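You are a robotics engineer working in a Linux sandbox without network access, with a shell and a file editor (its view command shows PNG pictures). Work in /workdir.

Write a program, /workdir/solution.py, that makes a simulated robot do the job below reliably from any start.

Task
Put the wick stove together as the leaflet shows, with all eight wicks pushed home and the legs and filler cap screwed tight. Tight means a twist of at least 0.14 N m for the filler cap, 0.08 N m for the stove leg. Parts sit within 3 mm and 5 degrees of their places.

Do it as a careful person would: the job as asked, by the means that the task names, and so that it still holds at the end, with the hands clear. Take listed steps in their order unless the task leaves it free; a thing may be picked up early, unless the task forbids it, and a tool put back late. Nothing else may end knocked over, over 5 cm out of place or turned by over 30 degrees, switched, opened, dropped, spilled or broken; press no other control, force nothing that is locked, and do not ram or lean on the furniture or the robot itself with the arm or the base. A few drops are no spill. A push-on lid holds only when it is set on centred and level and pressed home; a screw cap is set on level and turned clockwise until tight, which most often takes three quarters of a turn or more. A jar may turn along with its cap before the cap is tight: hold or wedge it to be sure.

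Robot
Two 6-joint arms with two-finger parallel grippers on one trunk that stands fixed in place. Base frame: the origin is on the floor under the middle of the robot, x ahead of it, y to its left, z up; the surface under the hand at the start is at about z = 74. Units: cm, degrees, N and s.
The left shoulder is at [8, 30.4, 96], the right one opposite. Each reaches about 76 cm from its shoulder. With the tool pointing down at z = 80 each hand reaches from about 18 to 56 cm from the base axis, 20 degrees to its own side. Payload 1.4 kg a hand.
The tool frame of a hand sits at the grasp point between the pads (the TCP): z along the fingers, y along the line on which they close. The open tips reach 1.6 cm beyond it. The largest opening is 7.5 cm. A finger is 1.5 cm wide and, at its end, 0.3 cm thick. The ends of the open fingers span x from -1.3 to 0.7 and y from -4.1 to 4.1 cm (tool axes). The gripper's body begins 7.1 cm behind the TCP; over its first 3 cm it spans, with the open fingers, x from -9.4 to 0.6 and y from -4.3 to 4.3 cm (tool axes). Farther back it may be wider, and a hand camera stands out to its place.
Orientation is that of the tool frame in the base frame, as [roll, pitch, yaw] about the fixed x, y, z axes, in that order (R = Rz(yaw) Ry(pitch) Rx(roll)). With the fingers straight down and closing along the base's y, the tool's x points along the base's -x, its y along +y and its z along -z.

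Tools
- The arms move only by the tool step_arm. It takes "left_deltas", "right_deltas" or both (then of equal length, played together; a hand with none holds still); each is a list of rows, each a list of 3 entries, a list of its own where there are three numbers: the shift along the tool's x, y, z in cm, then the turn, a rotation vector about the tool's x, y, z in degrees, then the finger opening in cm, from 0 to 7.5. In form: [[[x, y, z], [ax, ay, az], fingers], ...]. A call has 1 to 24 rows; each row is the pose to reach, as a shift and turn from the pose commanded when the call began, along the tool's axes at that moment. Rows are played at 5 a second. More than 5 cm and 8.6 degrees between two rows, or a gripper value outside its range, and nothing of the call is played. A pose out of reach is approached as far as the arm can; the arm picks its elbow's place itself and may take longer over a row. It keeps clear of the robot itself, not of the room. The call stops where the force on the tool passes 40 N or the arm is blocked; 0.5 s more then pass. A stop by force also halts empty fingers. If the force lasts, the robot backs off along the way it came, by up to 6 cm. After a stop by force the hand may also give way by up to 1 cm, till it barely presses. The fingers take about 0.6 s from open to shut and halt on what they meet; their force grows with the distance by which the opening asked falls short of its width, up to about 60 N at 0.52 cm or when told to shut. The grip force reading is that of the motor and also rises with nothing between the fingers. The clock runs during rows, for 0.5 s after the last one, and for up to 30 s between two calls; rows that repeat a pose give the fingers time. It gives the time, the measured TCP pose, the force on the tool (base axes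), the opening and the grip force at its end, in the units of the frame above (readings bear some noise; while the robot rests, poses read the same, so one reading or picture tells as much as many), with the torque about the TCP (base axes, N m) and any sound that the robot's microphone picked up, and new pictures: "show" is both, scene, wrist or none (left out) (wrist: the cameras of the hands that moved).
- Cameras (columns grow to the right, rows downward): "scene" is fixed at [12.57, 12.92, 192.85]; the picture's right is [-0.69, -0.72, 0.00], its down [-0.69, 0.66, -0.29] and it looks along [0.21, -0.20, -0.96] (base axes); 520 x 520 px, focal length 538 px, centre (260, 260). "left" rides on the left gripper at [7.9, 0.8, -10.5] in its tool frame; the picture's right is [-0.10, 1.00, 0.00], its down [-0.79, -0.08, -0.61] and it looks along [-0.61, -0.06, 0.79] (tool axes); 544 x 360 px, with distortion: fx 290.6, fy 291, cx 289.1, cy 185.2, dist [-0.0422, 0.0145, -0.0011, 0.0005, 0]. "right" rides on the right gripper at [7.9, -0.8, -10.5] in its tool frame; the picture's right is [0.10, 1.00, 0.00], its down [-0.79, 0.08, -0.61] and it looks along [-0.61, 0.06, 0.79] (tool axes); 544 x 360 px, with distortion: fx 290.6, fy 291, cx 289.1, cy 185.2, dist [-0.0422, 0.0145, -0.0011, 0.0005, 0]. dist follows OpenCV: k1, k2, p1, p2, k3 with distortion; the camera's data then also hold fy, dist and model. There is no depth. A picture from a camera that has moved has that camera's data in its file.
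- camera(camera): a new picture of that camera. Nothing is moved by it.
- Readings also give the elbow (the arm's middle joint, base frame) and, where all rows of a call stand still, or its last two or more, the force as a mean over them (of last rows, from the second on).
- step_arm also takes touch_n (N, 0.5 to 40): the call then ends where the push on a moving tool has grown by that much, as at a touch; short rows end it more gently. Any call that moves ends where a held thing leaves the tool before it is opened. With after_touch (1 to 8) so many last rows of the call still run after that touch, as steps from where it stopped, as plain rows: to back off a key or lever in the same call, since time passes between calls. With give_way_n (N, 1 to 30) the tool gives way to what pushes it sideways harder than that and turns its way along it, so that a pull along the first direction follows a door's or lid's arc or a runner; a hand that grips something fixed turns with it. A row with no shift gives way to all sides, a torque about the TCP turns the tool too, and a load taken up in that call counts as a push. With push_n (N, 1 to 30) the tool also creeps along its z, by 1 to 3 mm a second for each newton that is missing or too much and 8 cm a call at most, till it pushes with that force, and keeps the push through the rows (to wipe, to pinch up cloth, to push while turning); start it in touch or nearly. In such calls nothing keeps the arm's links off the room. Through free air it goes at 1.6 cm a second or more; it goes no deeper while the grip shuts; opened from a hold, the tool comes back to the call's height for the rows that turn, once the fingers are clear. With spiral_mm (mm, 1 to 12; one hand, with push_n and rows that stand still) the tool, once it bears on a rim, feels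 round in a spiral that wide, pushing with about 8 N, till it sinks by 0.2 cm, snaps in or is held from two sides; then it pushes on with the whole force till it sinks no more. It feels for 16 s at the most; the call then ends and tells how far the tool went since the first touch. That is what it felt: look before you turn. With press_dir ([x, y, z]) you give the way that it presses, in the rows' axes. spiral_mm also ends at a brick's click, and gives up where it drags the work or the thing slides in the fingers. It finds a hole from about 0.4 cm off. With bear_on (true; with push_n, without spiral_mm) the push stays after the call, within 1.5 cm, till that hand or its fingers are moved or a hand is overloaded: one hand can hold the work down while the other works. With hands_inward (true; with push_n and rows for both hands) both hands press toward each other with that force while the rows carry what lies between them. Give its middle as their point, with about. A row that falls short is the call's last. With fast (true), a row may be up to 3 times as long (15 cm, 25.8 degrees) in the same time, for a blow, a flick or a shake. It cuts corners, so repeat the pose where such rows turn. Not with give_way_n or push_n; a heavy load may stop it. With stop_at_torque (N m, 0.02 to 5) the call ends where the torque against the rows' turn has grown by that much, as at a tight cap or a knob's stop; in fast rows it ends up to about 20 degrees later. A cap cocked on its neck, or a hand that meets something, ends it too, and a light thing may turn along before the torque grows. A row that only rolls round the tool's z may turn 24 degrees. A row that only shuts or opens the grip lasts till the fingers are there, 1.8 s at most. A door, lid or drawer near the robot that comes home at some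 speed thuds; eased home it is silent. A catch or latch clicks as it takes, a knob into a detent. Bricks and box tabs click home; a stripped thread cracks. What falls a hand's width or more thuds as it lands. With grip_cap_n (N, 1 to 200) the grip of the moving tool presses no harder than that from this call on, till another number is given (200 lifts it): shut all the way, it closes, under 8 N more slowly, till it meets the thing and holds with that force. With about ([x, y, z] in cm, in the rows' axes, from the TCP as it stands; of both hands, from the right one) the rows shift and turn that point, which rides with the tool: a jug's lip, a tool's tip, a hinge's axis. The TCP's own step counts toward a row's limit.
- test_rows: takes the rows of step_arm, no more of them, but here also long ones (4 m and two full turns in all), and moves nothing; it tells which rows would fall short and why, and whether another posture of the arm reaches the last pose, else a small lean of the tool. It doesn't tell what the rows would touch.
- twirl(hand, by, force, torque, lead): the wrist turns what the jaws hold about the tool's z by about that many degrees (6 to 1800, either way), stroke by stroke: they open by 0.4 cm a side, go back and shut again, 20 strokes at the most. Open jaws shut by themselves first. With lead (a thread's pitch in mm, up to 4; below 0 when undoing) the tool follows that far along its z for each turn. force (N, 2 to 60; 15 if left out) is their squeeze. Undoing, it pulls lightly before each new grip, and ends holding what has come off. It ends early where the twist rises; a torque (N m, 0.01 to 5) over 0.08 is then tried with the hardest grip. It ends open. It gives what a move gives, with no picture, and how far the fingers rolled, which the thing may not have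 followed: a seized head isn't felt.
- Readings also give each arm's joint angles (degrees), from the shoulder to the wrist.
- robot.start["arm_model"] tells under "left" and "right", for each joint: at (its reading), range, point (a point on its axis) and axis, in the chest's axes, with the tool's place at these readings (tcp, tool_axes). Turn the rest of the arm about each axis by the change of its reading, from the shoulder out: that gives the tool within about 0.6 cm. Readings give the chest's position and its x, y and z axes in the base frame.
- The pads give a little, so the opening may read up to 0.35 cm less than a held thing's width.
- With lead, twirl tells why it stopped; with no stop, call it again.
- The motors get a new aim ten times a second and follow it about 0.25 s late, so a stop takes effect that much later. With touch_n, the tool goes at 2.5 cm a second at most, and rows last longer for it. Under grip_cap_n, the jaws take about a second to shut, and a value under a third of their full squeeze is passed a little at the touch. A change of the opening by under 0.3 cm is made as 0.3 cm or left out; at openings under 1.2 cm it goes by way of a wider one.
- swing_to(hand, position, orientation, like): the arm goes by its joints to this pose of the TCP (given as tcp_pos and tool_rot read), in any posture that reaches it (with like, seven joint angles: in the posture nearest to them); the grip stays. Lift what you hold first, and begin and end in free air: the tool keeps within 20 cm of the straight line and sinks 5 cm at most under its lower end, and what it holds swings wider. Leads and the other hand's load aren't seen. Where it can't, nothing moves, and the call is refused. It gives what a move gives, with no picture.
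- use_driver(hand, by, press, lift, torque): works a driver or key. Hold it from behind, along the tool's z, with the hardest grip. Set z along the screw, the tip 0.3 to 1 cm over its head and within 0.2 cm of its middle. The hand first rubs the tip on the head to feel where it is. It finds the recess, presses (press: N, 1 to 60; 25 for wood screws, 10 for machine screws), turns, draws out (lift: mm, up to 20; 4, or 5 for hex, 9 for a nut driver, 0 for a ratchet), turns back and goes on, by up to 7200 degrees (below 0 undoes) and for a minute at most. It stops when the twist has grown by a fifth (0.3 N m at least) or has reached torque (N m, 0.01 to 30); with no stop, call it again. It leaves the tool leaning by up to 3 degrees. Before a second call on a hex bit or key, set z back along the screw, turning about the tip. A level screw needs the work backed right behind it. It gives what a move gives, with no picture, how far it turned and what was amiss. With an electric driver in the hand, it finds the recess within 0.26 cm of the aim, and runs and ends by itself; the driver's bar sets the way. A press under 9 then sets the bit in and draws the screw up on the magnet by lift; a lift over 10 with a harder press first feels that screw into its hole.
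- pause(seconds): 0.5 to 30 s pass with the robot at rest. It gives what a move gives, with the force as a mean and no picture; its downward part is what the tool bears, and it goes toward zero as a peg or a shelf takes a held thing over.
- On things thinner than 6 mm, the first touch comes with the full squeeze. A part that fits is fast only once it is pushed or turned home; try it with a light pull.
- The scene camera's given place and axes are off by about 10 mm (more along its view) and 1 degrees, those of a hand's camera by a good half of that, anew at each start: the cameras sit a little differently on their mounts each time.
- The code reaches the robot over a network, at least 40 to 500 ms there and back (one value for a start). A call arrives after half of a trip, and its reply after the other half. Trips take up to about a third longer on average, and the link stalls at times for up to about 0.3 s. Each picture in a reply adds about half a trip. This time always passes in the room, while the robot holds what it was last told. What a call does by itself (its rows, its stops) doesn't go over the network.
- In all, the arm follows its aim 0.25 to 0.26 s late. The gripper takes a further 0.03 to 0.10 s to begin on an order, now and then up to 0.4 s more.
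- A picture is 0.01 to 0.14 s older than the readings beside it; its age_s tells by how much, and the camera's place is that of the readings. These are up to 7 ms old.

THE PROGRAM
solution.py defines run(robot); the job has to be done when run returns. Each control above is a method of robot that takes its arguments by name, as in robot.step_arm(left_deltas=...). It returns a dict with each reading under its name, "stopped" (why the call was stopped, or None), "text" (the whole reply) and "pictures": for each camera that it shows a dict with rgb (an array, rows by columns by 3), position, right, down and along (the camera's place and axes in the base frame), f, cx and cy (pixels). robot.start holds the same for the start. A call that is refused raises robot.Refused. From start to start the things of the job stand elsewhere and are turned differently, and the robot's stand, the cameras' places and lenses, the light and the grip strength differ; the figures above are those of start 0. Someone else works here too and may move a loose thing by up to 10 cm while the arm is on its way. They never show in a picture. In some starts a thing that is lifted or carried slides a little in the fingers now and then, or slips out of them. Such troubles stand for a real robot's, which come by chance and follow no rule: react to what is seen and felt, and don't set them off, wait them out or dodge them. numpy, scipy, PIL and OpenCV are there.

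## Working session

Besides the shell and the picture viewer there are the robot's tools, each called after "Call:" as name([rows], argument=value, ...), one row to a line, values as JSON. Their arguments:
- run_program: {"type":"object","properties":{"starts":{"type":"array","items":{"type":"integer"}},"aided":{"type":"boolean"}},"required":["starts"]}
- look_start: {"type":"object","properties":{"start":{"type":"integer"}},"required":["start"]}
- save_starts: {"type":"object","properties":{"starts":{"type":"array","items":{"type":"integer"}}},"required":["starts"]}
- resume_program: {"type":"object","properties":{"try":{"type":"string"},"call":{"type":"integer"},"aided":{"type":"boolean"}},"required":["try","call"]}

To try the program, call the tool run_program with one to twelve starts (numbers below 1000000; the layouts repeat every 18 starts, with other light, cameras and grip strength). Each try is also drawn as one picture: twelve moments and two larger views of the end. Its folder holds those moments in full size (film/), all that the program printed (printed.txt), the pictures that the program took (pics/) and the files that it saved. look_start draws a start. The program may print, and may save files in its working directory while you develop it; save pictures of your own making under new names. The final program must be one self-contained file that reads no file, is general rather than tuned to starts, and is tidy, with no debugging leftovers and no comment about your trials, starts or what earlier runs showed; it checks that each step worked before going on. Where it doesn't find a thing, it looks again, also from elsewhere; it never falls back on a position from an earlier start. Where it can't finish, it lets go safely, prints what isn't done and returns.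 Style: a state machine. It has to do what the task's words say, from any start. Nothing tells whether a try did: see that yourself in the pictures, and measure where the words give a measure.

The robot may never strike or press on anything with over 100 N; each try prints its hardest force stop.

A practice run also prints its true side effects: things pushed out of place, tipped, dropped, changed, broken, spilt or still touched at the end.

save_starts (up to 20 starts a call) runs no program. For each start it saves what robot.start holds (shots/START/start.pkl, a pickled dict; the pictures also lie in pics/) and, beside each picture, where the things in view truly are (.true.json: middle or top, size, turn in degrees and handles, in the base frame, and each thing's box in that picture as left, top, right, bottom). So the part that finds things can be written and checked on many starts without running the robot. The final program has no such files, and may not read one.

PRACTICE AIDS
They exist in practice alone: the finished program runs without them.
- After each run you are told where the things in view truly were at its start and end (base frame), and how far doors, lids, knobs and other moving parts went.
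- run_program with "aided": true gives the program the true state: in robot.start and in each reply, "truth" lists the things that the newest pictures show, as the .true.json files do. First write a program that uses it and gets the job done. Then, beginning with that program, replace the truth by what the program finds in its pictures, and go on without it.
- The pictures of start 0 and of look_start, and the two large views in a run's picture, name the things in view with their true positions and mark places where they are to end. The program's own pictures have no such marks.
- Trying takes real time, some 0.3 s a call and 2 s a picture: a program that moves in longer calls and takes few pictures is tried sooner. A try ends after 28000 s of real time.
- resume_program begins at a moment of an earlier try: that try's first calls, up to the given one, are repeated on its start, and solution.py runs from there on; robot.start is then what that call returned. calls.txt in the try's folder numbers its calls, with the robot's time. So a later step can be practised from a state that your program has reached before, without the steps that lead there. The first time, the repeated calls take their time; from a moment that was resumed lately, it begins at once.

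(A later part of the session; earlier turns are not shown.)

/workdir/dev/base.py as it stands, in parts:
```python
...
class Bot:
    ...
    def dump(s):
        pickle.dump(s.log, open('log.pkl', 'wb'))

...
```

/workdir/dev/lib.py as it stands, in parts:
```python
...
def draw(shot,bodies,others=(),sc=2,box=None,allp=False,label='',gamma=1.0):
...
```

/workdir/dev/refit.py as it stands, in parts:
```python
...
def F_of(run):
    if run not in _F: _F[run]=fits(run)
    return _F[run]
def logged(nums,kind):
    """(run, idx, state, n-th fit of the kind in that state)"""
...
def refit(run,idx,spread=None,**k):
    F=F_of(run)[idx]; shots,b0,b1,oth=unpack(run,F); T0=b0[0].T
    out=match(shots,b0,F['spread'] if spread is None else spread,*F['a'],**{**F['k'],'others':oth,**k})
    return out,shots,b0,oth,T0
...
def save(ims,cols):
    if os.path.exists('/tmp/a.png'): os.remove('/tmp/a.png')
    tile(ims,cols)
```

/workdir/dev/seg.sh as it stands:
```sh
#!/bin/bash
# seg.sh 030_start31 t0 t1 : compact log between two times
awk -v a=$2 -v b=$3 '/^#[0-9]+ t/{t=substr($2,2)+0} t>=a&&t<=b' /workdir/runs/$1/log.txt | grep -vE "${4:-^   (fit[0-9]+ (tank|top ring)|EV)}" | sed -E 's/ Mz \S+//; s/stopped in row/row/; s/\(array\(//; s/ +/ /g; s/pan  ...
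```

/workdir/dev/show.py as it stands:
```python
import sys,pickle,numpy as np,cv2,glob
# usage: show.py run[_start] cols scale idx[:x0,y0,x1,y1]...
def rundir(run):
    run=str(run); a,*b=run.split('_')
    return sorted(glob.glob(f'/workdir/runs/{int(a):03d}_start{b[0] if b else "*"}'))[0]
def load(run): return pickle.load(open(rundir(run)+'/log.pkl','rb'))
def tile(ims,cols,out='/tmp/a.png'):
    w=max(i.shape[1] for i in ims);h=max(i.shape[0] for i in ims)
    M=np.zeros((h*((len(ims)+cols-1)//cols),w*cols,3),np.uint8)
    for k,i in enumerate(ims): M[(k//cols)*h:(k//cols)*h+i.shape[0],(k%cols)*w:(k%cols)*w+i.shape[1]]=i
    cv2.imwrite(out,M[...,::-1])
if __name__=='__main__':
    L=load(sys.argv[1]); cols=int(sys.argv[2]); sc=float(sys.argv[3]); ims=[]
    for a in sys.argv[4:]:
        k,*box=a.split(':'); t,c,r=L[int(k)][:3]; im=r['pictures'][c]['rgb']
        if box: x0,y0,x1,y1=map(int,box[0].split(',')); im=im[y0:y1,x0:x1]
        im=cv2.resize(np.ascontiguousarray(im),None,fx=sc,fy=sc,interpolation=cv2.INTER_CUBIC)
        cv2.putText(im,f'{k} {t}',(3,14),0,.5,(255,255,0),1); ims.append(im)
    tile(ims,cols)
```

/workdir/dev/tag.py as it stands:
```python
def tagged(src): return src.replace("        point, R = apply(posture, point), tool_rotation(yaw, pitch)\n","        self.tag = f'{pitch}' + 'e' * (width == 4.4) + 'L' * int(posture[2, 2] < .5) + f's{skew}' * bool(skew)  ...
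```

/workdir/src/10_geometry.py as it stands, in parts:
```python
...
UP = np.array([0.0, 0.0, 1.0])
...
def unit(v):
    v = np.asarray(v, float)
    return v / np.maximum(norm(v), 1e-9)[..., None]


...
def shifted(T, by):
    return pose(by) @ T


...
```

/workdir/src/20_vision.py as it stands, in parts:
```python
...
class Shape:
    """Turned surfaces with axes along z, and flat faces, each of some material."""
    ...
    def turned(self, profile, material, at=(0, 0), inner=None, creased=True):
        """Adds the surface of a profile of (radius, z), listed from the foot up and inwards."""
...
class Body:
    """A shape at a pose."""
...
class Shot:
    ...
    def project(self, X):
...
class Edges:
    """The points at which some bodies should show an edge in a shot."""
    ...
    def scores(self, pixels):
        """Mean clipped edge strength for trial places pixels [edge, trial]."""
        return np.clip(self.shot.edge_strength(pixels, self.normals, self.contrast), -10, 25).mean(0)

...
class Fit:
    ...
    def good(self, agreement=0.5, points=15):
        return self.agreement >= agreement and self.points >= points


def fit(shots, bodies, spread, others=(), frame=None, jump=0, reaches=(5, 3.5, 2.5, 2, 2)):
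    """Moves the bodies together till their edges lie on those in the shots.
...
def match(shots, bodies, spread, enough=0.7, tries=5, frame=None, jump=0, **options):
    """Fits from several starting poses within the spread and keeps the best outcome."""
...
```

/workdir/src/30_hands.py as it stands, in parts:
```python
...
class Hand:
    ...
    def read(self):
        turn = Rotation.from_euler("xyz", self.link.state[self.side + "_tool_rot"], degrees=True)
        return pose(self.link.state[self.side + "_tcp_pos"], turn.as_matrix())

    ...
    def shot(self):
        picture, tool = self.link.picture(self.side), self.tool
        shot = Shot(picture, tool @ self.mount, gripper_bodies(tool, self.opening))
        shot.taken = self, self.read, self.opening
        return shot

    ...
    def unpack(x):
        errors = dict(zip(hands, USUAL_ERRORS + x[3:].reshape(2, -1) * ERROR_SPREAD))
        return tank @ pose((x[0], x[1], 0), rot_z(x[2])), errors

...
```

```bash
cd /workdir; grep -n -B1 -A6 "^LEG" src/25_parts.py; cat dev/mfits.py; ls dev/*.py | tr '\n' ' '
```

```text
263-              grips_on_wall(5.5, 11.5, 0.8, 0.2, 1.3) + grips_lying(11.5, 0.7, 0.2, 1.5, (-5.5, 5.5)), reversible=True)
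264:LEG = Kind("leg", leg_shape(), Solid([(0, 0, 0, 0.8, 0, 13), (0, 0, 0, 0.22, 13, 14)]),
265-           grips_across(12.0, 1.0, 1.55, 1.2) + grips_lying(11.8, 0.5, 1.55, 1.2),
266-           rough_grips=rough_grips_lying((3, 7, 11.8), 0.5, 1.45))
267-RING = Kind("top ring", ring_shape(), Solid([(0, 0, 6.03, 10.4, 0, 0.35), (0, 0, 6.03, 6.33, 0, 1.6)] + [
268-    (*apply(slot, (x, 0, 0))[:2], 0, 0.9, 0, 1.2) for slot in SLOTS for x in (-1, 1)]),
269-            grips_on_wall(8.2, 0.25, 0.6, 4.37, 1.4, (-25, 0, 25)), turns=120)
270-REST = Kind("pan rest", rest_shape(IRON), Solid(boxes=[((-1.5, -0.43, 0), (1.5, 0.43, 2)),
--
277-RACK_ON_BOARD = pose((-14.0, 0.25, 1.0))
278:LEG_STANDS = [pose((-12.5, y, 1.0)) for y in (9.7, 3.9, -1.9)]
279-
280-
281-SKETCHES = {
282-    TANK: [Sketch(plain_tank_shape(), (-6.5, 3.5, TANK_TOP), GREEN, 0.04)],
283-    LEAFLET: [Sketch(LEAFLET.shape, (2, 0, 5), None, 0.02, range(-12, 13, 2))],
284-    WICK_BOARD: [Sketch(WICK_BOARD.shape, (0, 0, 1), None, 0.04, (-2, 0, 2))],
# mfits.py cols scale WxH run:idx[b] ... : logged fits of several runs -> /tmp/a.png  (suffix b = before, n = no overlay)
src=open('/workdir/dev/fits.py').read().split("if __name__")[0]; exec(src)
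ims=[]; box=tuple(map(int,sys.argv[3].split('x'))); C={}
for a in sys.argv[4:]:
    run,a=a.split(':')
    if run not in C: C[run]=fits(run)
    F=C[run][int(a.rstrip('bn'))]; shots,b0,b1,oth=unpack(run,F)
    for s in shots:
        B=b0 if a[-1]=='b' else b1; bx=box
        if a[-1]=='n':
            c=s.project(apply(B[0].T,B[0].shape.creases[:,:3])); c=(c.min(0)+c.max(0))/2; x0=int(np.clip(c[0]-box[0]/2,0,s.size[0]-box[0])); y0=int(np.clip(c[1]-box[1]/2,0,s.size[1]-box[1])); bx=(x0,y0,x0+box[0],y0+box[1]); B=[]
        ims.append(draw(s,B,oth,sc=float(sys.argv[2]),box=bx,gamma=.8,label=f"{run}:{a} #{s.call[0]} {F['agreement']:.2f}"))
if os.path.exists('/tmp/a.png'): os.remove('/tmp/a.png')
tile(ims,int(sys.argv[1]))
dev/base.py dev/build.py dev/c2.py dev/cases.py dev/cp.py dev/e1.py dev/e2.py dev/e3.py dev/e4.py dev/ed.py dev/fit0.py dev/fits.py dev/geo.py dev/hooks.py dev/lib.py dev/mfits.py dev/mont.py dev/old_50.py dev/pecks.py dev/pushes.py dev/refit.py dev/restlooks.py dev/shots.py dev/show.py dev/stat.py dev/summ.py dev/surv.py dev/t_err.py dev/t_err2.py dev/t_fall.py dev/t_fing.py dev/t_fing2.py dev/t_makeout.py dev/t_margins.py dev/t_parts.py dev/t_parts2.py dev/t_parts3.py dev/t_plan.py dev/t_rest.py dev/t_rests.py dev/t_stock.py dev/t_tank.py dev/t_tank2.py dev/t_tank3.py dev/tag.py dev/topview.py dev/x0.py dev/x1.py dev/x2.py dev/x3.py dev/x4.py dev/x5.py dev/x6.py dev/x7.py 
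```

```bash
cd /workdir; sed -n 330,425p src/20_vision.py; grep -n -A6 "^def leg_shape" src/25_parts.py; cat dev/fits.py | head -50
```

```text
    def search(self, pixels, reach):
        """The strongest edge near each of the pixels along its normal: place and strength."""
        steps = np.arange(-reach - 0.5, reach + 0.51, 0.5)
        trials = pixels[:, None] + steps[:, None] * self.normals[:, None]
        strength = self.shot.edge_strength(trials, self.normals, self.contrast)
        i = np.clip((strength * np.exp(-0.5 * (steps / reach) ** 2)).argmax(1), 1, len(steps) - 2)
        a, b, c = (strength[np.arange(len(i)), i + k] for k in (-1, 0, 1))
        offset = steps[i] + 0.5 * np.clip(0.5 * (a - c) / np.minimum(a - 2 * b + c, -1e-6), -1, 1)
        return pixels + offset[:, None] * self.normals, b


class Fit:
    """The outcome of a fit: the motion that it made, and how well the edges then agree."""

    def __init__(self, motion, agreement, points):
        self.motion, self.agreement, self.points = motion, agreement, points

    def good(self, agreement=0.5, points=15):
        return self.agreement >= agreement and self.points >= points


def fit(shots, bodies, spread, others=(), frame=None, jump=0, reaches=(5, 3.5, 2.5, 2, 2)):
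    """Moves the bodies together till their edges lie on those in the shots.

    spread: how far they may be off, as three shifts along and three turns about frame's axes.
    jump: how far off they may be in all or each of the pictures, in pixels, if more than the first reach.
    """
    frame = pose(bodies[0].place) if frame is None else frame
    start = [b.T for b in bodies]
    spread, x = np.asarray(spread, float), np.zeros(6)
    jumps = dict(zip(shots, np.broadcast_to(jump, len(shots))))
    motion, agreement, count = np.eye(4), 0.0, 0
    for turn, reach in enumerate(reaches):
        if turn in (0, 1, 3):
            sets = [e for e in (Edges(s, bodies, others) for s in shots) if len(e) >= 4]
            local = [apply(inverse(motion @ frame), e.X) for e in sets]
        if not sets:
            return Fit(motion, 0.0, 0)
        targets, clear = [], []
        for e, P in zip(sets, local):
            shift = e.best_shift(jumps[e.shot]) if jumps[e.shot] and turn == 0 else 0.0
            found, strength = e.search(e.shot.project(apply(motion @ frame, P)) + shift, reach)
            targets.append(found)
            clear.append(np.clip((strength - 2) / 10, 0, 1))
        clear = np.concatenate(clear)
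        weights = clear * np.concatenate([np.full(len(e), min(1.0, 60 / len(e))) for e in sets])
        for inner in range(4):
            F = motion @ frame
            rows, errors = [], []
            for e, P, found in zip(sets, local, targets):
                X = apply(F, P)
                pixels = e.shot.project(X)
                pull = np.stack([((e.shot.project(X + 0.01 * axis) - pixels) * e.normals).sum(1) / 0.01
                                 for axis in F[:3, :3].T], 1)
                rows.append(np.c_[pull, np.radians(np.cross(P, pull))])
                errors.append(((found - pixels) * e.normals).sum(1))
            J, errors = np.vstack(rows), np.concatenate(errors)
            tolerance = max(0.8, reach / 4) + (np.max(jump) if turn == inner == 0 else 0)
            w = weights / (1 + (errors / tolerance) ** 2) / 0.7 ** 2
            x += np.linalg.solve(J.T @ (J * w[:, None]) + np.diag(spread ** -2),
                                 J.T @ (w * errors) - x / spread ** 2)
            motion = frame @ pose(x[:3], from_rotvec(x[3:])) @ inverse(frame)
        for b, T in zip(bodies, start):
            b.T = motion @ T
        count, share = len(errors), np.concatenate([np.full(len(e), min(1.0, 40 / len(e))) for e in sets])
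        agreement = float(np.average((np.abs(errors) < 1.2) & (clear > 0.25 * clear.max()), weights=share))
    return Fit(motion, agreement, count)


def match(shots, bodies, spread, enough=0.7, tries=5, frame=None, jump=0, **options):
    """Fits from several starting poses within the spread and keeps the best outcome."""
    frame = pose(bodies[0].place) if frame is None else frame
    start, best = [b.T for b in bodies], Fit(np.eye(4), -1.0, 0)
    chance = np.random.default_rng(1)
    for scatter, leap in [(0, 1), (0, 0.3)] + [(1, 1)] * (tries - 1):
        x = chance.uniform(-1, 1, 6) * spread * scatter
        nudge = frame @ pose(x[:3], from_rotvec(x[3:])) @ inverse(frame)
        for b, T in zip(bodies, start):
            b.T = nudge @ T
        outcome = fit(shots, bodies, spread, frame=nudge @ frame, jump=np.multiply(jump, leap), **options)
        if outcome.agreement > best.agreement:
            best = Fit(outcome.motion @ nudge, outcome.agreement, outcome.points)
        if best.agreement >= enough:
            break
    for b, T in zip(bodies, start):
        b.T = best.motion @ T
    return best


def iron_overlap(shot, body, others):
    """How well a patch of cast iron's colour fills a body's upward faces and ends at its outline, from 0 to 1."""
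    outline = shot.project(apply(body.T, body.shape.creases[:, :3]))
    low, high = np.clip([outline.min(0) - 10, outline.max(0) + 10], 0, shot.size - 1)
    pixels = np.stack(np.meshgrid(*map(np.arange, low, high + 1, (2, 2))), -1)
    rays = shot.rays(pixels)
    depth, face = body.cast(shot.eye, rays)
56:def leg_shape():
57-    shape = Shape(0.25).turned([(0.7, 0), (0.7, 10.5), (0.8, 10.5), (0.8, 13)], STEEL)
58-    return shape.turned([(0.8, 13), (0.22, 13)], LIP).turned([(0.22, 13), (0.22, 14), (0, 14)], BORE)
59-
60-
61-def plain_ring_shape():
62-    return Shape(0.4).turned([(6.03, 0), (10.4, 0), (10.4, 0.33), (6.33, 0.33), (6.33, 1.6),
# fits.py run cols scale WxH idx... : draws logged fits -> /tmp/a.png
exec(open('/workdir/dev/lib.py').read())
from show import rundir
def shapes():
    d={('kind',k.name):k.shape for k in globals().values() if isinstance(k,Kind) and k.shape}
    d.update({('finger',s):f for s,f in FINGER_SHAPES.items()}); d['palm',0]=PALM
    d.update({('sketch',k.name+str(i)):x.shape for k in COUNTS|SKETCHES for i,x in enumerate(SKETCHES.get(k,[])+FALLEN.get(k,[])) if x.shape is not k.shape}); return d
def picture(run,call):
    F=sorted(glob.glob(rundir(run)+'/pics/*.png'),key=lambda f:int(os.path.basename(f).split('_')[0])); f=F[call[2]-NP[run]][:-4]
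    p=json.load(open(f+'.json')); p['rgb']=cv2.imread(f+'.png')[...,::-1]; return p
def unpack(run,F):
    SH=shapes(); B=lambda L:[Body(SH[n],T.copy()) for n,T in L if n in SH]; shots=[]
    for call,T,fing in F['shots']:
        s=Shot(picture(run,call),T,()); s.fingers=[(SH[n],t) for n,t in fing]; s.call=call; shots.append(s)
    return shots,B(F['before']),B(F['after']),B(F['k']['others'])
NP={}
def fits(run):
    F,NP[run]=pickle.load(open(rundir(run)+'/fits.pkl','rb')); return F
if __name__=='__main__':
    run=sys.argv[1]; FS=fits(run); ims=[]; box=tuple(map(int,sys.argv[4].split('x')))
    for a in sys.argv[5:]:
        F=FS[int(a.rstrip('b'))]; shots,b0,b1,oth=unpack(run,F)
        for s in shots: ims.append(draw(s,b0 if a[-1]=='b' else b1,oth,sc=float(sys.argv[3]),box=box,gamma=.8,label=f"{a} #{s.call[0]} {F['agreement']:.2f}"))
    tile(ims,int(sys.argv[2]))
```

```bash
cd /workdir; python3 dev/mfits.py 4 3 110x230 35_70:414b 35_70:416 2>&1 | tail -3
```

```text
(no output)
```

View /tmp/a.png

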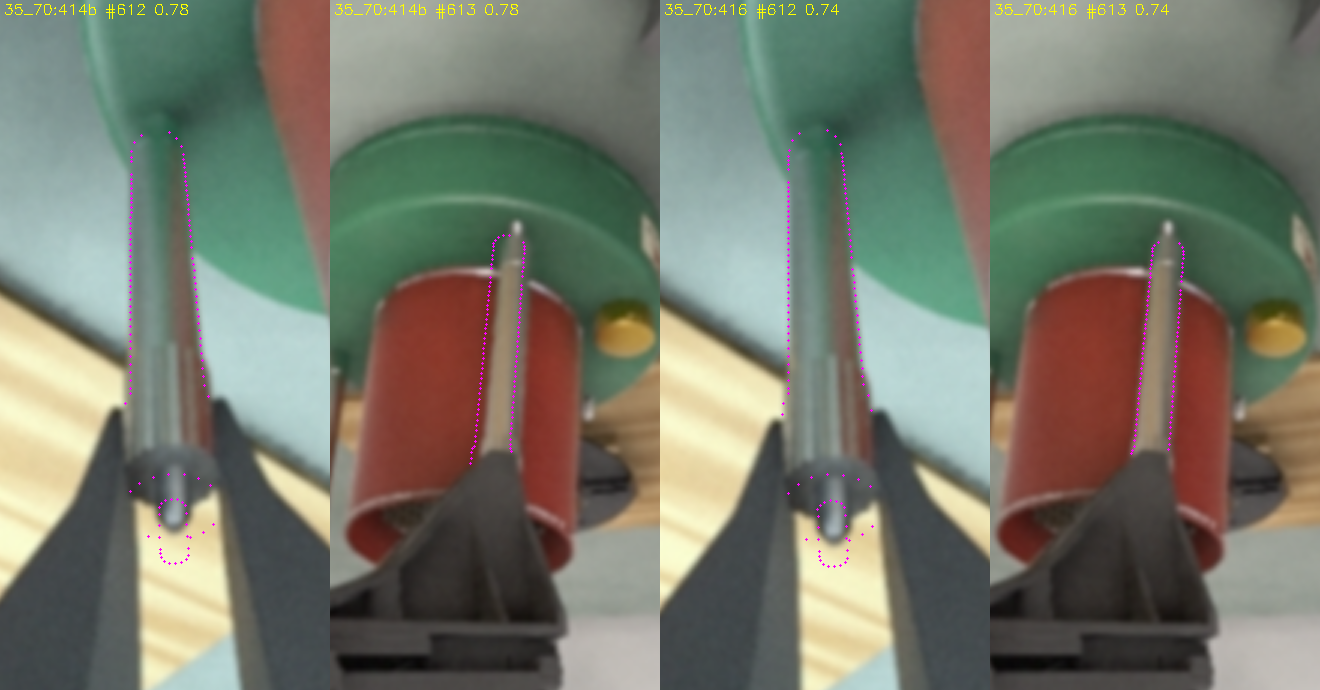

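```bash
cd /workdir; cat dev/refit.py | head -30; grep -n "def _match" -A16 dev/hooks.py | head -40; grep -n "LEG" src/*.py
```

```text
# helpers: logged(runs, kind, when) -> list of (run, idx); refit(run, idx, **changes)
exec(open('/workdir/dev/fits.py').read().split("if __name__")[0])
import re
_F={}
def F_of(run):
    if run not in _F: _F[run]=fits(run)
    return _F[run]
def logged(nums,kind):
    """(run, idx, state, n-th fit of the kind in that state)"""
    out=[]
    for num in nums:
        for d in sorted(glob.glob(f'/workdir/runs/{num:03d}_start*')):
            run=f"{num}_{d.split('start')[-1]}"; state='';n=0
            for l in open(d+'/log.txt'):
                if l.startswith('-- '): state=l.split()[1]; n=0
                m=re.match(r'\s+fit(\d+) '+kind+r' \[',l)
                if m: out.append((run,int(m[1]),state,n)); n+=1
    return out
def refit(run,idx,spread=None,**k):
    F=F_of(run)[idx]; shots,b0,b1,oth=unpack(run,F); T0=b0[0].T
    out=match(shots,b0,F['spread'] if spread is None else spread,*F['a'],**{**F['k'],'others':oth,**k})
    return out,shots,b0,oth,T0
def brief(out,T0,z=0):
    c=apply(T0,(0,0,z)); R=T0[:3,:3].T
    return f"a{out.agreement:.2f} n{out.points:<3d} d{','.join('%5.2f'%x for x in R@(apply(out.motion,c)-c))} r{','.join('%4.1f'%x for x in R@to_rotvec(out.motion))}"
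def save(ims,cols):
    if os.path.exists('/tmp/a.png'): os.remove('/tmp/a.png')
    tile(ims,cols)
src/25_parts.py:264:LEG = Kind("leg", leg_shape(), Solid([(0, 0, 0, 0.8, 0, 13), (0, 0, 0, 0.22, 13, 14)]),
src/25_parts.py:276:COUNTS = {CASING: 1, WIDE: 1, NARROW: 1, SPREADER: 1, WICK: 8, LEG: 3, RING: 1, CAP: 1, REST: 3}
src/25_parts.py:278:LEG_STANDS = [pose((-12.5, y, 1.0)) for y in (9.7, 3.9, -1.9)]
src/25_parts.py:290:    LEG: [Sketch(LEG.shape, (0, 0, 7), None, 0.2)],
src/25_parts.py:300:    LEG: [Sketch(LEG.shape, (0, 0, 7), None, 0.2, range(0, 180, 6), LEG.lying)]}
src/40_looking.py:241:        ends = (0, 180) if thing.kind is LEG and not upright else (0,)
src/40_looking.py:311:        base, poses = {WICK: (self.rack, RACK_HOLES), LEG: (self.boards[0], LEG_STANDS)}.get(kind, (None, []))
src/40_looking.py:429:        marks, turn = [t for t in stove if t.kind is RING] or [t for t in stove if t.kind in (TANK, CAP, LEG)], 0.6
src/50_handling.py:186:        return 4.5 if thing.kind in (WICK, LEG) else 3.0
src/60_assembly.py:28:            + [Seat(LEG, at(stud, TANK_TOP), [1.18], 0.33, 0.15) for stud in STUDS]
```

```bash
cd /workdir; cat > dev/t_leg.py <<'EOF'
# held-leg sightings: old/new shapes, z of the fit against the first guess
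exec(open('/workdir/dev/refit.py').read())
def variant(top,step=0.25,pin=BORE):
    s=Shape(0.25).turned([(0.7,0),(0.7,10.5),(0.8,10.5),(0.8,13)],STEEL); s.step=step
    return s.turned([(0.8,13),(0.22,13)],top).turned([(0.22,13),(0.22,14),(0,14)],pin)
V={'old':variant(LIP),'uns':variant(BORE,pin=SHEET),'dense':variant(BORE,0.1,SHEET)}
def groups(nums):
    G={}
    for run,idx,state,n in logged(nums,'leg'):
        F=F_of(run)[idx]
        if state=='insert' and len(F['shots'])==2: G.setdefault((run,F['shots'][0][0][0]),[]).append((idx,n))
    return G
def resight(run,idx,shape,jump=(8,0),ds=(0,-.55,.55,-1.1,1.1)):
    F=F_of(run)[idx]; shots,b0,b1,oth=U(run,idx); T0=b0[0].T; frame=F['a'][2] if len(F['a'])>2 else F['k']['frame']
    ahead=unit(frame[:3,3]-shots[0].eye); best,seen=0,None
    for d in ds:
        if best>.85: break
        b=Body(shape,shifted(T0,d*ahead)); o=match(shots,[b],F['spread'],0.7,1,frame,jump,others=oth)
        if o.good(max(.45,best+.04),5): best,seen=o.agreement,b.T
    return best,seen,T0
@functools.lru_cache(2)
def U(run,idx): return unpack(run,F_of(run)[idx])
if __name__=='__main__':
    G=groups([int(a) for a in sys.argv[1].split(',')]); cnt={}
    for (run,call),L in G.items():
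        if L[0][1]==0: k=0
        k+=1
        if k>3: continue
        row=f"{run}:{L[0][0]} "
        for name,shape in V.items():
            a,T,T0=resight(run,L[0][0],shape)
            row+=f"| {a:.2f} "+(' '.join('%5.2f'%x for x in (T-T0)[:3,3]) if T is not None else '-')
        print(row,flush=True)
EOF
grep -n "^import\|^from" src/*.py dev/lib.py; sed -i '1a import functools' dev/t_leg.py; (python3 dev/t_leg.py 35 > /tmp/leg35.txt 2>&1 &) ; timeout 560 python3 dev/t_leg.py 34 > /tmp/leg34.txt 2>&1; wc -l /tmp/leg3?.txt; awk '{gsub(/\|/," "); printf "%s %s/%s %s/%s %s/%s%s", $1,$2,$5,$6,$9,$10,$13,(NR%2?"   ":"\n")}' /tmp/leg35.txt
```

```text
src/10_geometry.py:7:import copy
src/10_geometry.py:8:import heapq
src/10_geometry.py:9:import itertools
src/10_geometry.py:10:import re
src/10_geometry.py:12:import cv2
src/10_geometry.py:13:import numpy as np
src/10_geometry.py:14:from scipy.optimize import least_squares
src/10_geometry.py:15:from scipy.spatial.distance import cdist
src/10_geometry.py:16:from scipy.spatial.transform import Rotation
dev/lib.py:1:import glob,pickle,sys,os,time,json
dev/lib.py:5:from show import load, tile
dev/lib.py:26:from scipy.spatial import cKDTree
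   66 /tmp/leg34.txt
   64 /tmp/leg35.txt
  130 total
35_101:437 0.74/0.04 0.80/0.04 0.80/0.04   35_101:444 0.74/0.04 0.78/0.04 0.80/0.04
35_101:451 0.72/0.05 0.75/0.05 0.77/0.05   35_60:374 0.80/-0.10 0.83/-0.11 0.82/-0.11
35_60:381 0.80/-0.16 0.84/-0.17 0.84/-0.17   35_60:388 0.81/-0.16 0.85/-0.16 0.85/-0.16
35_60:404 0.86/-0.10 0.90/-0.11 0.92/-0.10   35_60:407 0.84/-0.11 0.89/-0.11 0.91/-0.10
35_60:414 0.81/-0.13 0.85/-0.12 0.86/-0.12   35_60:423 0.75/-0.47 0.84/-0.00 0.84/-0.01
35_60:430 0.70/-0.21 0.74/-0.02 0.78/-0.01   35_60:438 0.77/-0.14 0.81/-0.09 0.81/-0.03
35_63:445 0.79/0.02 0.81/0.02 0.81/0.02   35_63:452 0.82/0.02 0.83/0.01 0.83/0.01
35_63:459 0.72/0.04 0.72/0.03 0.73/0.04   35_63:469 0.89/0.03 0.92/0.02 0.93/0.03
35_63:472 0.88/0.07 0.92/0.06 0.92/0.07   35_63:475 0.85/0.05 0.88/0.05 0.89/0.05
35_63:484 0.73/-0.39 0.82/0.13 0.79/0.13   35_63:491 0.75/-0.38 0.80/0.03 0.81/0.14
35_63:498 0.73/-0.41 0.81/0.05 0.81/0.11   35_64:356 0.78/-0.04 0.82/-0.05 0.83/-0.04
35_64:363 0.71/-0.06 0.73/-0.05 0.75/-0.05   35_64:371 0.71/-0.07 0.73/-0.07 0.72/-0.06
35_64:381 0.83/0.01 0.91/-0.01 0.92/-0.01   35_64:388 0.77/0.02 0.85/-0.02 0.86/-0.01
35_64:395 0.78/-0.07 0.83/-0.10 0.85/-0.10   35_64:404 0.81/0.11 0.86/0.12 0.86/0.12
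35_64:411 0.73/-0.01 0.82/0.07 0.83/0.09   35_64:418 0.74/0.01 0.80/0.04 0.80/0.05
35_68:389 0.78/-0.09 0.84/-0.11 0.84/-0.10   35_68:396 0.78/-0.13 0.81/-0.13 0.80/-0.13
35_68:403 0.73/-0.17 0.77/-0.16 0.78/-0.16   35_68:412 0.85/-0.03 0.91/-0.05 0.93/-0.07
35_68:419 0.81/-0.09 0.87/-0.11 0.89/-0.11   35_68:426 0.75/-0.15 0.83/-0.15 0.85/-0.15
35_68:435 0.71/-0.01 0.79/0.03 0.80/0.03   35_68:443 0.79/-0.13 0.82/-0.09 0.84/-0.09
35_68:450 0.75/-0.10 0.79/-0.01 0.82/-0.01   35_70:375 0.80/-0.23 0.88/-0.28 0.91/-0.29
35_70:382 0.77/0.42 0.88/-0.31 0.89/-0.33   35_70:389 0.74/0.42 0.84/-0.31 0.86/-0.32
35_70:407 0.80/0.40 0.91/-0.34 0.87/0.08   35_70:414 0.78/0.92 0.82/0.57 0.84/0.67
35_70:421 0.78/0.95 0.79/0.60 0.82/0.61   35_70:641 0.72/-0.34 0.72/-0.08 0.79/-0.52
35_70:652 0.74/0.62 0.78/0.83 0.82/0.84   35_70:659 0.63/0.49 0.67/0.68 0.70/0.70
35_70:667 0.60/0.69 0.69/0.69 0.70/0.69   35_71:344 0.72/0.07 0.74/0.08 0.70/0.39
35_71:351 0.78/0.05 0.79/0.04 0.80/0.05   35_71:358 0.70/-0.06 0.70/-0.06 0.66/0.30
35_71:383 0.87/-0.06 0.91/-0.06 0.94/-0.06   35_71:386 0.86/-0.11 0.91/-0.10 0.92/-0.10
35_71:389 0.81/-0.08 0.86/-0.07 0.88/-0.07   35_71:398 0.72/-0.05 0.82/0.05 0.82/0.09
35_71:405 0.68/-0.04 0.75/0.04 0.76/0.06   35_71:413 0.73/-0.40 0.77/0.03 0.78/0.03
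35_87:326 0.77/-0.07 0.84/-0.07 0.86/-0.06   35_87:333 0.74/-0.09 0.78/-0.07 0.80/-0.07
35_87:340 0.75/-0.12 0.79/-0.11 0.80/-0.10   35_87:349 0.82/-0.05 0.87/-0.08 0.90/-0.09
35_87:356 0.81/-0.14 0.86/-0.16 0.88/-0.16   35_87:363 0.81/-0.11 0.88/-0.13 0.89/-0.13
```

```bash
cd /workdir; awk '{gsub(/\|/," "); if (($5>0.25||$5<-0.25||$9>0.25||$9<-0.25||$13>0.25||$13<-0.25)) printf "%s %s/%s %s/%s %s/%s\n", $1,$2,$5,$6,$9,$10,$13}' /tmp/leg34.txt; cat > /tmp/l2.py <<'EOF'
__name__='x'
exec(open('/workdir/dev/t_leg.py').read())
def res2(run,idx,shape,jump,offs):
    F=F_of(run)[idx]; shots,b0,b1,oth=U(run,idx); T0=b0[0].T; frame=F['a'][2]
    ahead=unit(frame[:3,3]-shots[0].eye); best,seen=0,None; al=[]
    for d,z in offs:
        if best>.85: break
        b=Body(shape,shifted(T0,d*ahead+z*UP)); o=match(shots,[b],F['spread'],0.7,1,frame,jump,others=oth)
        al.append('%.2f/%.2f'%(o.agreement,(b.T-T0)[2,3]))
        if o.good(max(.45,best+.04),5): best,seen=o.agreement,b.T
    return best,seen,T0,al
base=[(d,0) for d in (0,-.55,.55,-1.1,1.1)]
ims=[]
for run,idx in [('35_70',i) for i in (407,414,421,641,652,659)]+[('35_71',344),('35_71',358)]:
    for name in ('uns','dense'):
        a,T,T0,al=res2(run,idx,V[name],(8,0),base+[(0,-.45),(0,.45)])
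        b,T2,_,al2=res2(run,idx,V[name],(14,0),base)
        print(run,idx,name,'%.2f/%.2f'%(a,(T-T0)[2,3]),' '.join(al),'| jump14 %.2f/%.2f'%(b,(T2-T0)[2,3]))
        if name=='uns' and idx in(414,641,652,344):
            shots,b0,b1,oth=U(run,idx)
            for s in shots: ims.append(draw(s,[Body(V[name],T)],oth,sc=2,box=(90,250),gamma=.8,label=f"{idx}"))
save(ims,8)
EOF
python3 /tmp/l2.py
```

```text
34_54:416 0.74/0.46 0.78/0.44 0.80/0.45
34_58:426 0.72/-0.30 0.79/-0.06 0.81/-0.11
34_58:433 0.68/-0.31 0.76/-0.18 0.78/-0.19
34_58:441 0.66/-0.33 0.70/-0.18 0.72/-0.16
34_59:394 0.75/0.26 0.77/0.28 0.80/0.18
34_59:451 0.71/0.28 0.84/0.22 0.84/0.17
34_59:459 0.72/-0.25 0.78/0.27 0.80/0.30
34_59:466 0.73/-0.22 0.75/0.28 0.78/0.31
34_67:386 0.76/0.56 0.87/0.00 0.87/0.01
34_67:417 0.75/0.27 0.85/-0.26 0.85/-0.24
34_67:424 0.76/-0.68 0.81/-0.53 0.83/-0.50
34_67:431 0.75/-0.56 0.77/0.00 0.82/0.05
35_70 407 uns 0.91/-0.34 0.83/0.45 0.85/0.51 0.91/-0.34 | jump14 0.92/-0.31
35_70 407 dense 0.87/0.08 0.87/0.08 | jump14 0.86/0.44
35_70 414 uns 0.82/0.57 0.82/0.57 0.79/0.78 0.83/-0.35 0.82/1.12 0.82/-0.39 0.86/-0.34 0.77/0.76 | jump14 0.86/-0.31
35_70 414 dense 0.88/-0.35 0.84/0.67 0.81/0.81 0.87/-0.36 0.83/1.13 0.86/-0.39 0.88/-0.35 | jump14 0.87/-0.36
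35_70 421 uns 0.79/0.60 0.79/0.60 0.80/0.81 0.82/-0.32 0.79/0.90 0.81/-0.34 0.82/-0.31 0.79/0.81 | jump14 0.83/-0.29
35_70 421 dense 0.82/0.61 0.82/0.61 0.81/0.81 0.84/-0.33 0.83/1.10 0.82/-0.36 0.84/-0.31 0.81/1.07 | jump14 0.82/0.57
35_70 641 uns 0.72/-0.08 0.66/-0.59 0.72/-0.08 0.66/-0.63 0.73/0.12 0.71/-0.62 0.72/-0.41 0.72/0.10 | jump14 0.76/0.29
35_70 641 dense 0.79/-0.52 0.79/-0.52 0.80/-0.11 0.80/-0.57 0.80/0.11 0.75/-0.76 0.75/-0.63 0.81/0.25 | jump14 0.80/-0.46
35_70 652 uns 0.78/0.83 0.78/0.83 0.78/0.86 0.77/0.75 0.79/0.89 0.38/-0.43 0.76/0.77 0.78/0.85 | jump14 0.79/0.83
35_70 652 dense 0.82/0.84 0.82/0.84 0.82/0.89 0.80/0.75 0.82/0.93 0.73/0.48 0.81/0.77 0.82/0.88 | jump14 0.82/0.84
35_70 659 uns 0.67/0.68 0.67/0.68 0.67/0.71 0.67/0.65 0.67/0.74 0.34/-0.91 0.67/0.66 0.67/1.51 | jump14 0.68/0.67
35_70 659 dense 0.70/0.70 0.70/0.70 0.70/0.95 0.69/0.65 0.69/0.74 0.36/-0.91 0.69/0.65 0.70/1.37 | jump14 0.69/0.69
35_71 344 uns 0.74/0.08 0.68/0.39 0.66/0.40 0.74/0.08 0.53/0.36 0.61/-0.11 0.61/-0.03 0.68/0.39 | jump14 0.74/0.08
35_71 344 dense 0.70/0.39 0.70/0.39 0.65/0.41 0.73/0.05 0.52/0.34 0.62/-0.10 0.64/-0.10 0.68/0.39 | jump14 0.73/0.05
35_71 358 uns 0.70/-0.06 0.65/0.29 0.65/0.31 0.70/-0.06 0.67/0.49 0.58/-0.17 0.65/0.28 0.65/0.30 | jump14 0.69/0.30
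35_71 358 dense 0.66/0.30 0.66/0.30 0.66/0.31 0.70/-0.08 0.66/0.50 0.59/-0.17 0.65/0.29 0.65/0.30 | jump14 0.71/-0.08
```

View /tmp/a.png

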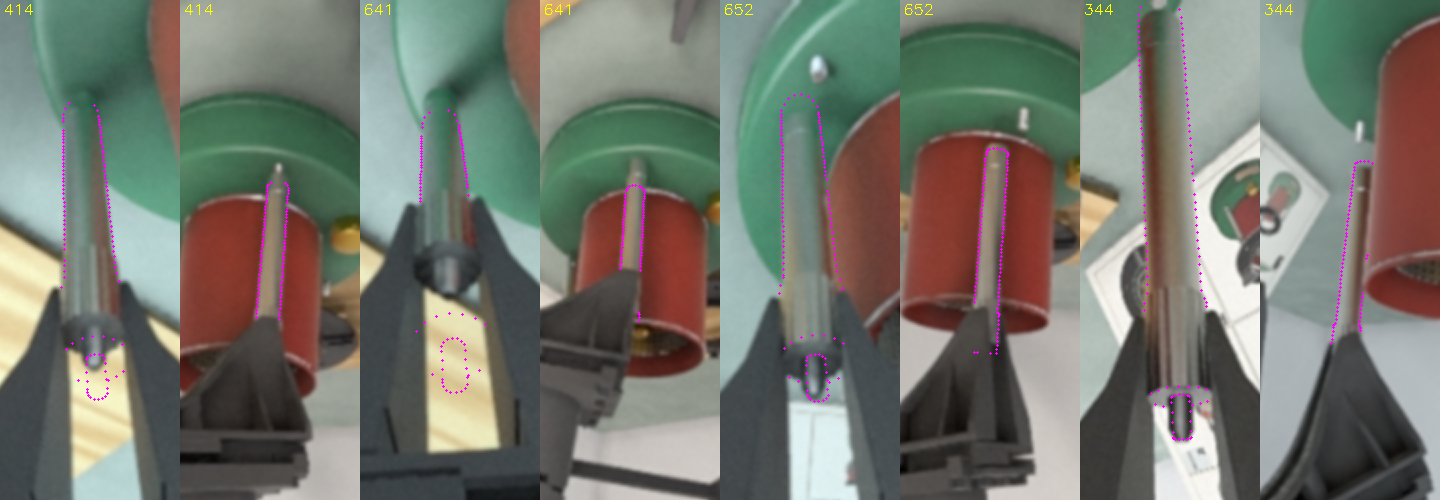

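```bash
cd /workdir; cat > dev/t_leg2.py <<'EOF'
# all candidate fits of held-leg sightings with their height error against the touch -> /tmp/leg2_N.pkl
import sys
arg=sys.argv[1]; __name__='x'
exec(open('/workdir/dev/t_leg.py').read())
def sightings(run):
    out=[]; cur=[]; z=None; side=None; state=''; first=None; lastoff=None
    for l in open(rundir(run)+'/log.txt'):
        if l.startswith('-- '):
            state=' '.join(l.split()[1:3])
            if state=='pick_up leg': cur=[]
        m=re.match(r'\s+PLAN leg .*s (left|right)',l)
        if m: side=m[1][0]
        m=re.match(r'#\d+ t\d+ ([lr]) .*> [-\d.]+,[-\d.]+,([\d.]+) F',l)
        if m and m[1]==side:
            z=float(m[2])
            if state=='fasten leg' and cur: out.append([(i,zz-z+0.33) for i,zz in cur[:4]]); cur=[]
        if state=='insert leg':
            m=re.match(r'\s+fit(\d+) leg \[(\d+), ',l)
            if m and m[2]!=first: first=m[2]; cur.append((int(m[1]),z))
    return out
R=[]
runs=[f"{n}_{d.split('start')[-1]}" for n in (33,34,35) for d in sorted(glob.glob(f'/workdir/runs/{n:03d}_start*'))][int(arg)::2]
for run in runs:
    S=sightings(run)
    if run=='35_70': S=S[:1]+[[(407,94.89-92.3+.33),(414,93.13-92.3+.33),(421,.33)]]
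    for ins in S:
        for k,(idx,h) in enumerate(ins):
            F=F_of(run)[idx]; shots,b0,b1,oth=U(run,idx); T0=b0[0].T; frame=F['a'][2]; ahead=unit(frame[:3,3]-shots[0].eye)
            row=dict(run=run,idx=idx,k=k,e0=T0[2,3]-79.5-h)
            for name,jump in (('old',8),('uns',8),('uns',14),('dense',8),('dense',14)):
                L=[]
                for d,z in [(d,0) for d in (0,-.55,.55,-1.1,1.1)]+[(0,-.45),(0,.45)]*(jump==8 and name!='old'):
                    b=Body(V[name],shifted(T0,d*ahead+z*UP)); o=match(shots,[b],F['spread'],0.7,1,frame,(jump,0),others=oth)
                    sc=[float(e.scores(e.shot.project(e.X)[:,None])[0]) if len(e) else 0 for e in (Edges(s,[b],oth) for s in shots)]
                    L.append((o.agreement,b.T[2,3]-79.5-h,*sc))
                row[name,jump]=np.array(L)
            R.append(row)
pickle.dump(R,open(f'/tmp/leg2_{arg}.pkl','wb'))
EOF
(python3 dev/t_leg2.py 0 > /tmp/o0 2>&1 &); timeout 570 python3 dev/t_leg2.py 1; sleep 5; cat /tmp/o0; ls -la /tmp/leg2_*
```

```text
ls: cannot access '/tmp/leg2_*': No such file or directory
```

```bash
cd /workdir; (nohup python3 dev/t_leg2.py 1 > /tmp/o1 2>&1 &); sed -n 222,262p src/40_looking.py; sed -n 415,465p src/40_looking.py; ps aux | grep t_leg2 | head -3
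```

```text
                poses.append(shifted(T, (*(flat.middle - Thing(thing.kind, T).middle)[:2], TABLE - toe[2])))
        return poses

    def settled(self, thing):
        """The pose of a thing after a straight fall."""
        return raised(thing.T, self.level(thing.middle) - apply(thing.T, thing.kind.hull)[:, 2].min())

    def surfaced(self, thing):
        """The pose of a thing, raised as far as it seems to be sunk into what it is on."""
        hull = apply(thing.T, thing.kind.hull)
        return raised(thing.T, max(0.0, self.level(hull).min() - hull[:, 2].min()))

    def pin_down(self, thing, shots, doubt, others, jump):
        """Fits a thing to the shots: flat, propped on a board or, if that agrees much better, leaning anyhow.

        doubt: how far it may be off sideways, upwards and in its turn. Tells how well the edges agree.
        """
        (slide, rise, turn), upright, flat = doubt, tilt(thing.T) < 45, self.laid_flat(thing)
        spin = FLAT if thing.kind.round and upright else turn
        ends = (0, 180) if thing.kind is LEG and not upright else (0,)
        stances = [(about(thing.middle, rot_z(a)) @ flat, (slide, slide, rise, 0.3, 0.3, spin), 0.0) for a in ends]
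        if thing.kind in COUNTS:
            leaning = [thing.T] if gap(thing.T, flat)[1] > 10 else self.propped(thing)
            stances += [(T, (slide, slide, 0.15, 3, 3, spin), -0.05) for T in leaning]
        if thing.kind in COUNTS and (thing.kind is not REST or len(shots) == 1):
            stances += [(thing.T, (slide, slide, 0.5, 10, 10, spin), 0.15)]
        best, pivot = 0.0, pose(thing.middle)
        for (T, spread, handicap), shape in itertools.product(stances, thing.kind.guises):
            if handicap > 0 and best > 0.6:
                break
            body = Body(shape, T)
            outcome = match(shots, [body], spread, 0.7, 3, pivot, jump, others=others)
            if outcome.good(best + handicap):
                best, thing.T = outcome.agreement - handicap, body.T
        return best

    def measure(self, thing, shots):
        """Fits a thing that was just spotted to the shots that show it best. Tells how well they agree."""
        marks, cover = apply(thing.T, thing.kind.hull)[None], self.cover()
        shots = sorted(shots, key=lambda shot: -cover.sight(shot, marks).mean())
        shots = shots[:3 if thing.kind in COUNTS else 6]
            for kind in filter(self.missing, COUNTS):
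                self.spot(kind, shots, places, self.missing(kind))
            if attempt == 2 or not any(self.missing(kind) for kind in COUNTS if kind is not REST):
                return
            self.things.append(unseen)
            for hand, half in zip(self.hands, np.array_split(places, 2, 1)[::-1]):
                shots += self.sweep(hand, half, 3)
            self.things.remove(unseen)

    # The stove as a landmark

    def anchored(self, hand, loose=1.0):
        """A picture whose camera pose is set right by the stove, and whether enough of that showed."""
        shot, stove = hand.shot(), [t for t in self.things if t.fitted and t.kind is not WICK]
        marks, turn = [t for t in stove if t.kind is RING] or [t for t in stove if t.kind in (TANK, CAP, LEG)], 0.6
        if len(Edges(shot, marks[:1], self.scenery(hand, marks[:1]))) < 60:
            marks, turn = stove, 0.2
        spread = loose * np.array([0.4, 0.4, 0.4, turn, turn, 1.3 * turn])
        outcome = match([shot], [Body(t.shape, t.T) for t in marks], spread, 0.66, 3, pose(marks[0].middle + 3 * UP),
                        others=self.scenery(hand, marks), jump=int(10 * loose))
        if outcome.good(0.5, 25):
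            shot.T = inverse(outcome.motion) @ shot.T
        return shot, outcome.good(0.5, 25)

    def move_stove(self, T):
        motion = levelled(T) @ inverse(self.tank.T)
        for thing in self.things:
            if thing.fitted:
                thing.T = motion @ thing.T

    def follow_stove(self, hand):
        """Notes how far the stove has been pushed about, as a hand's camera sees it."""
        shot, anchored = self.anchored(hand, 2.0)
        if not anchored:
            return self.find_stove(hand)
        self.move_stove(hand.tool @ hand.mount @ inverse(shot.T) @ self.tank.T)

    def find_stove(self, hand):
        """Looks for the stove when it may have been moved or turned far."""
        stove = [t for t in self.things if t.fitted]
        hand.asked, points = WIDEST, apply(self.tank.T, TUBES + STUDS)
        for distance, slant in ((30, 45), (40, 35)):
            self.go_to_any(hand, self.viewpoints(hand, points, stove, distance, slant, lambda T: 0.0))
            shot, bodies = hand.shot(), [Body(t.shape, t.T) for t in stove]
            for spread in ([2, 2, 0.2, 0.3, 0.3, 10], [8, 8, 0.2, 0.3, 0.3, 30]):
                outcome = match([shot], bodies, spread, 0.66, 25, pose(self.tank.middle),
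                                others=self.scenery(hand, stove), jump=40, reaches=(8, 5, 3.5, 2.5, 2, 2))
                if outcome.good(0.62, 100):
                    return self.move_stove(outcome.motion @ self.tank.T)
                bodies = [Body(t.shape, t.T) for t in stove]
        raise Trouble("the stove is not where it was")
agent     5002  0.0  0.0   4320  2672 ?        S    00:59   0:00 grep t_leg2
```

```bash
cd /workdir; W=150 dev/seg.sh 035_start70 1400 1445 '^   (EV|fit)' | head -40; W=150 dev/seg.sh 035_start70 1625 1685 '^   (EV|fit)' | head -50
```

```text
#747 t1400 l 6x 0.0cm 0d > 34.18,3.87,92.15 F -1,-4,14 o 1.48 
#748 t1402 l 6x 0.6cm 1d > 34.15,3.87,92.04 F 0,-4,22 o 1.48 
#749 t1404 l 6x 0.6cm 1d > 34.07,3.86,91.89 F -0,-3,24 o 1.48 
 OFF [0.54 1.77 1.32]
#752 t1408 l 3x 1.6cm 2d > 33.98,4.03,90.98 F 0,-7,33 o 1.48 
#753 t1409 l 6x 1.1cm 1d > 33.93,3.81,91.37 F 5,-5,15 o 1.44 STOP row 3 (left hand): the force on the tool passed its limit at 41 N (the readings are 
#754 t1410 l 1x 1.1cm 1d > 33.94,3.93,91.55 F 1,-4,3 o 1.44 
!! TROUBLE the left arm was held up
-- recover leg 
-- try_again leg 
#755 t1412 l 1x 0.0cm 0d > 33.94,3.93,91.53 F 0,-2,2 o 1.44 
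-- carry leg 
#757 t1414 l 2x 0.5cm 1d > 33.97,3.88,91.51 F -5,2,0 o 1.44 
#758 t1416 l 6x 0.0cm 0d > 33.99,3.89,91.50 F 3,-4,5 o 1.44 
#759 t1418 l 6x 0.4cm 1d > 34.05,3.84,91.48 F 3,-5,6 o 1.44 
#760 t1420 l 6x 0.3cm 1d > 34.06,3.80,91.47 F 3,-4,6 o 1.44 
#761 t1422 r 5x 9.0cm 18d > 18.24,-13.03,106.90 F 1,-0,2 o 7.49 
-- insert leg 
 PECK
 OFF [0.02 0.93 0.62]
#764 t1426 l 2x 0.9cm 1d > 34.05,3.86,91.32 F 4,-7,19 o 1.44 
#765 t1428 l 6x 0.0cm 0d > 34.06,3.86,91.31 F -0,-4,18 o 1.44 
#766 t1430 l 6x 0.8cm 0d > 33.95,3.99,91.07 F -1,-2,26 o 1.44 
#767 t1431 l 1x 1.3cm 1d > 34.04,3.88,91.39 F 4,-5,11 o 1.44 
!! TROUBLE the left arm was held up
-- recover leg 
-- try_again leg 
#768 t1432 l 1x 0.3cm 0d > 34.03,3.90,91.43 F -3,0,5 o 1.44 
-- stop_over leg 
#770 t1438 l 22x 24.4cm 63d > 27.17,27.56,89.67 F 0,0,1 o 1.44 
#771 t1440 l 6x 0.0cm 0d > 27.18,27.56,89.72 F -2,0,-1 o 1.44 
#772 t1442 l 6x 0.8cm 2d > 26.69,27.04,89.86 F -2,0,-2 o 1.44 
#774 t1445 l 5x 3.3cm 9d > 26.82,27.04,86.62 F -3,0,1 o 1.44 
#856 t1625 l 2x 1.4cm 0d > 33.16,5.83,93.05 F -2,2,-1 o 1.48 
 PECK
 OFF [2.03 0.22 8.5 ]
#859 t1631 l 3x 0.8cm 10d > 33.31,5.60,92.41 F 3,-2,0 o 1.48 
#860 t1633 l 6x 1.1cm 3d > 33.29,4.71,92.88 F 2,-2,-1 o 1.48 
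#861 t1635 l 6x 0.2cm 1d > 33.28,4.59,92.85 F -2,2,-2 o 1.48 
 OFF [ 0.68 -0.41 1.44]
#864 t1640 l 2x 0.6cm 1d > 32.98,4.42,93.23 F -0,0,-2 o 1.48 
 OFF [ 0.09 -0.04 0.32]
#867 t1647 l 6x 0.2cm 0d > 33.09,4.53,93.34 F 2,-2,-0 o 1.48 
#868 t1650 l 9x 1.2cm 0d > 33.05,4.53,92.08 F 0,0,-1 o 1.48 
 OFF [ 0.27 -0.06 0.55]
#871 t1656 l 2x 0.4cm 0d touch_=16 > 33.04,4.70,91.86 F 2,-3,1 o 1.48 
-- fasten leg 
#872 t1659 l 9x 1.1cm 70d stop_a=0.3 > 32.68,3.69,91.64 F 3,-2,3 o 1.48 
#873 t1660 l 1x 0.0cm 0d > 32.70,3.64,91.65 F 0,-0,0 o 2.77 
#874 t1662 l 7x 1.4cm 131d fast=True > 32.09,4.48,92.50 F -0,2,-1 o 2.77 
#875 t1663 l 1x 0.0cm 0d > 32.07,4.44,92.46 F 1,-0,1 o 0.0 
#876 t1666 l 8x 0.2cm 130d fast=True stop_a=0.15 > 32.28,4.64,92.53 F -2,2,-2 o 0.0 
!! TROUBLE the fingers lost the leg
-- recover leg 
#877 t1667 l 1x 0.1cm 0d > 32.34,4.54,92.58 F 3,-2,0 o 0.0 
#878 t1668 l 1x 0.0cm 0d > 32.34,4.54,92.58 F -0,-0,-0 o 2.81 
#879 t1670 l 3x 4.0cm 0d > 32.30,4.60,96.56 F -2,1,-3 o 2.81 
-- regrip leg 
#881 t1675 l 11x 0.3cm 67d > 32.18,4.16,96.58 F -1,1,-1 o 2.81 
#883 t1678 l 6x 4.2cm 3d > 31.87,4.56,92.46 F -1,-0,1 o 2.81 
#884 t1680 l 6x 0.0cm 0d > 31.82,4.73,92.24 F 2,-3,1 o 2.81 
#885 t1681 l 1x 0.0cm 0d > 31.88,4.63,92.38 F -3,1,-0 o 0.0 
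!! TROUBLE the fingers missed the leg
-- recover leg 
#886 t1682 l 1x 0.2cm 0d > 31.95,4.55,92.50 F -3,1,-1 o 0.0 
#887 t1683 l 1x 0.0cm 0d > 31.95,4.54,92.45 F 1,-0,2 o 2.81 
#888 t1685 l 3x 4.0cm 0d > 31.92,4.53,96.38 F -2,3,-2 o 2.81 
```

```bash
cd /workdir; for i in $(seq 57); do [ -f /tmp/leg2_1.pkl ] && break; sleep 10; done; ls -la /tmp/leg2_*; cat /tmp/o0 /tmp/o1
```

```text
-rw-r--r-- 1 agent agent 126504 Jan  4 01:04 /tmp/leg2_0.pkl
```

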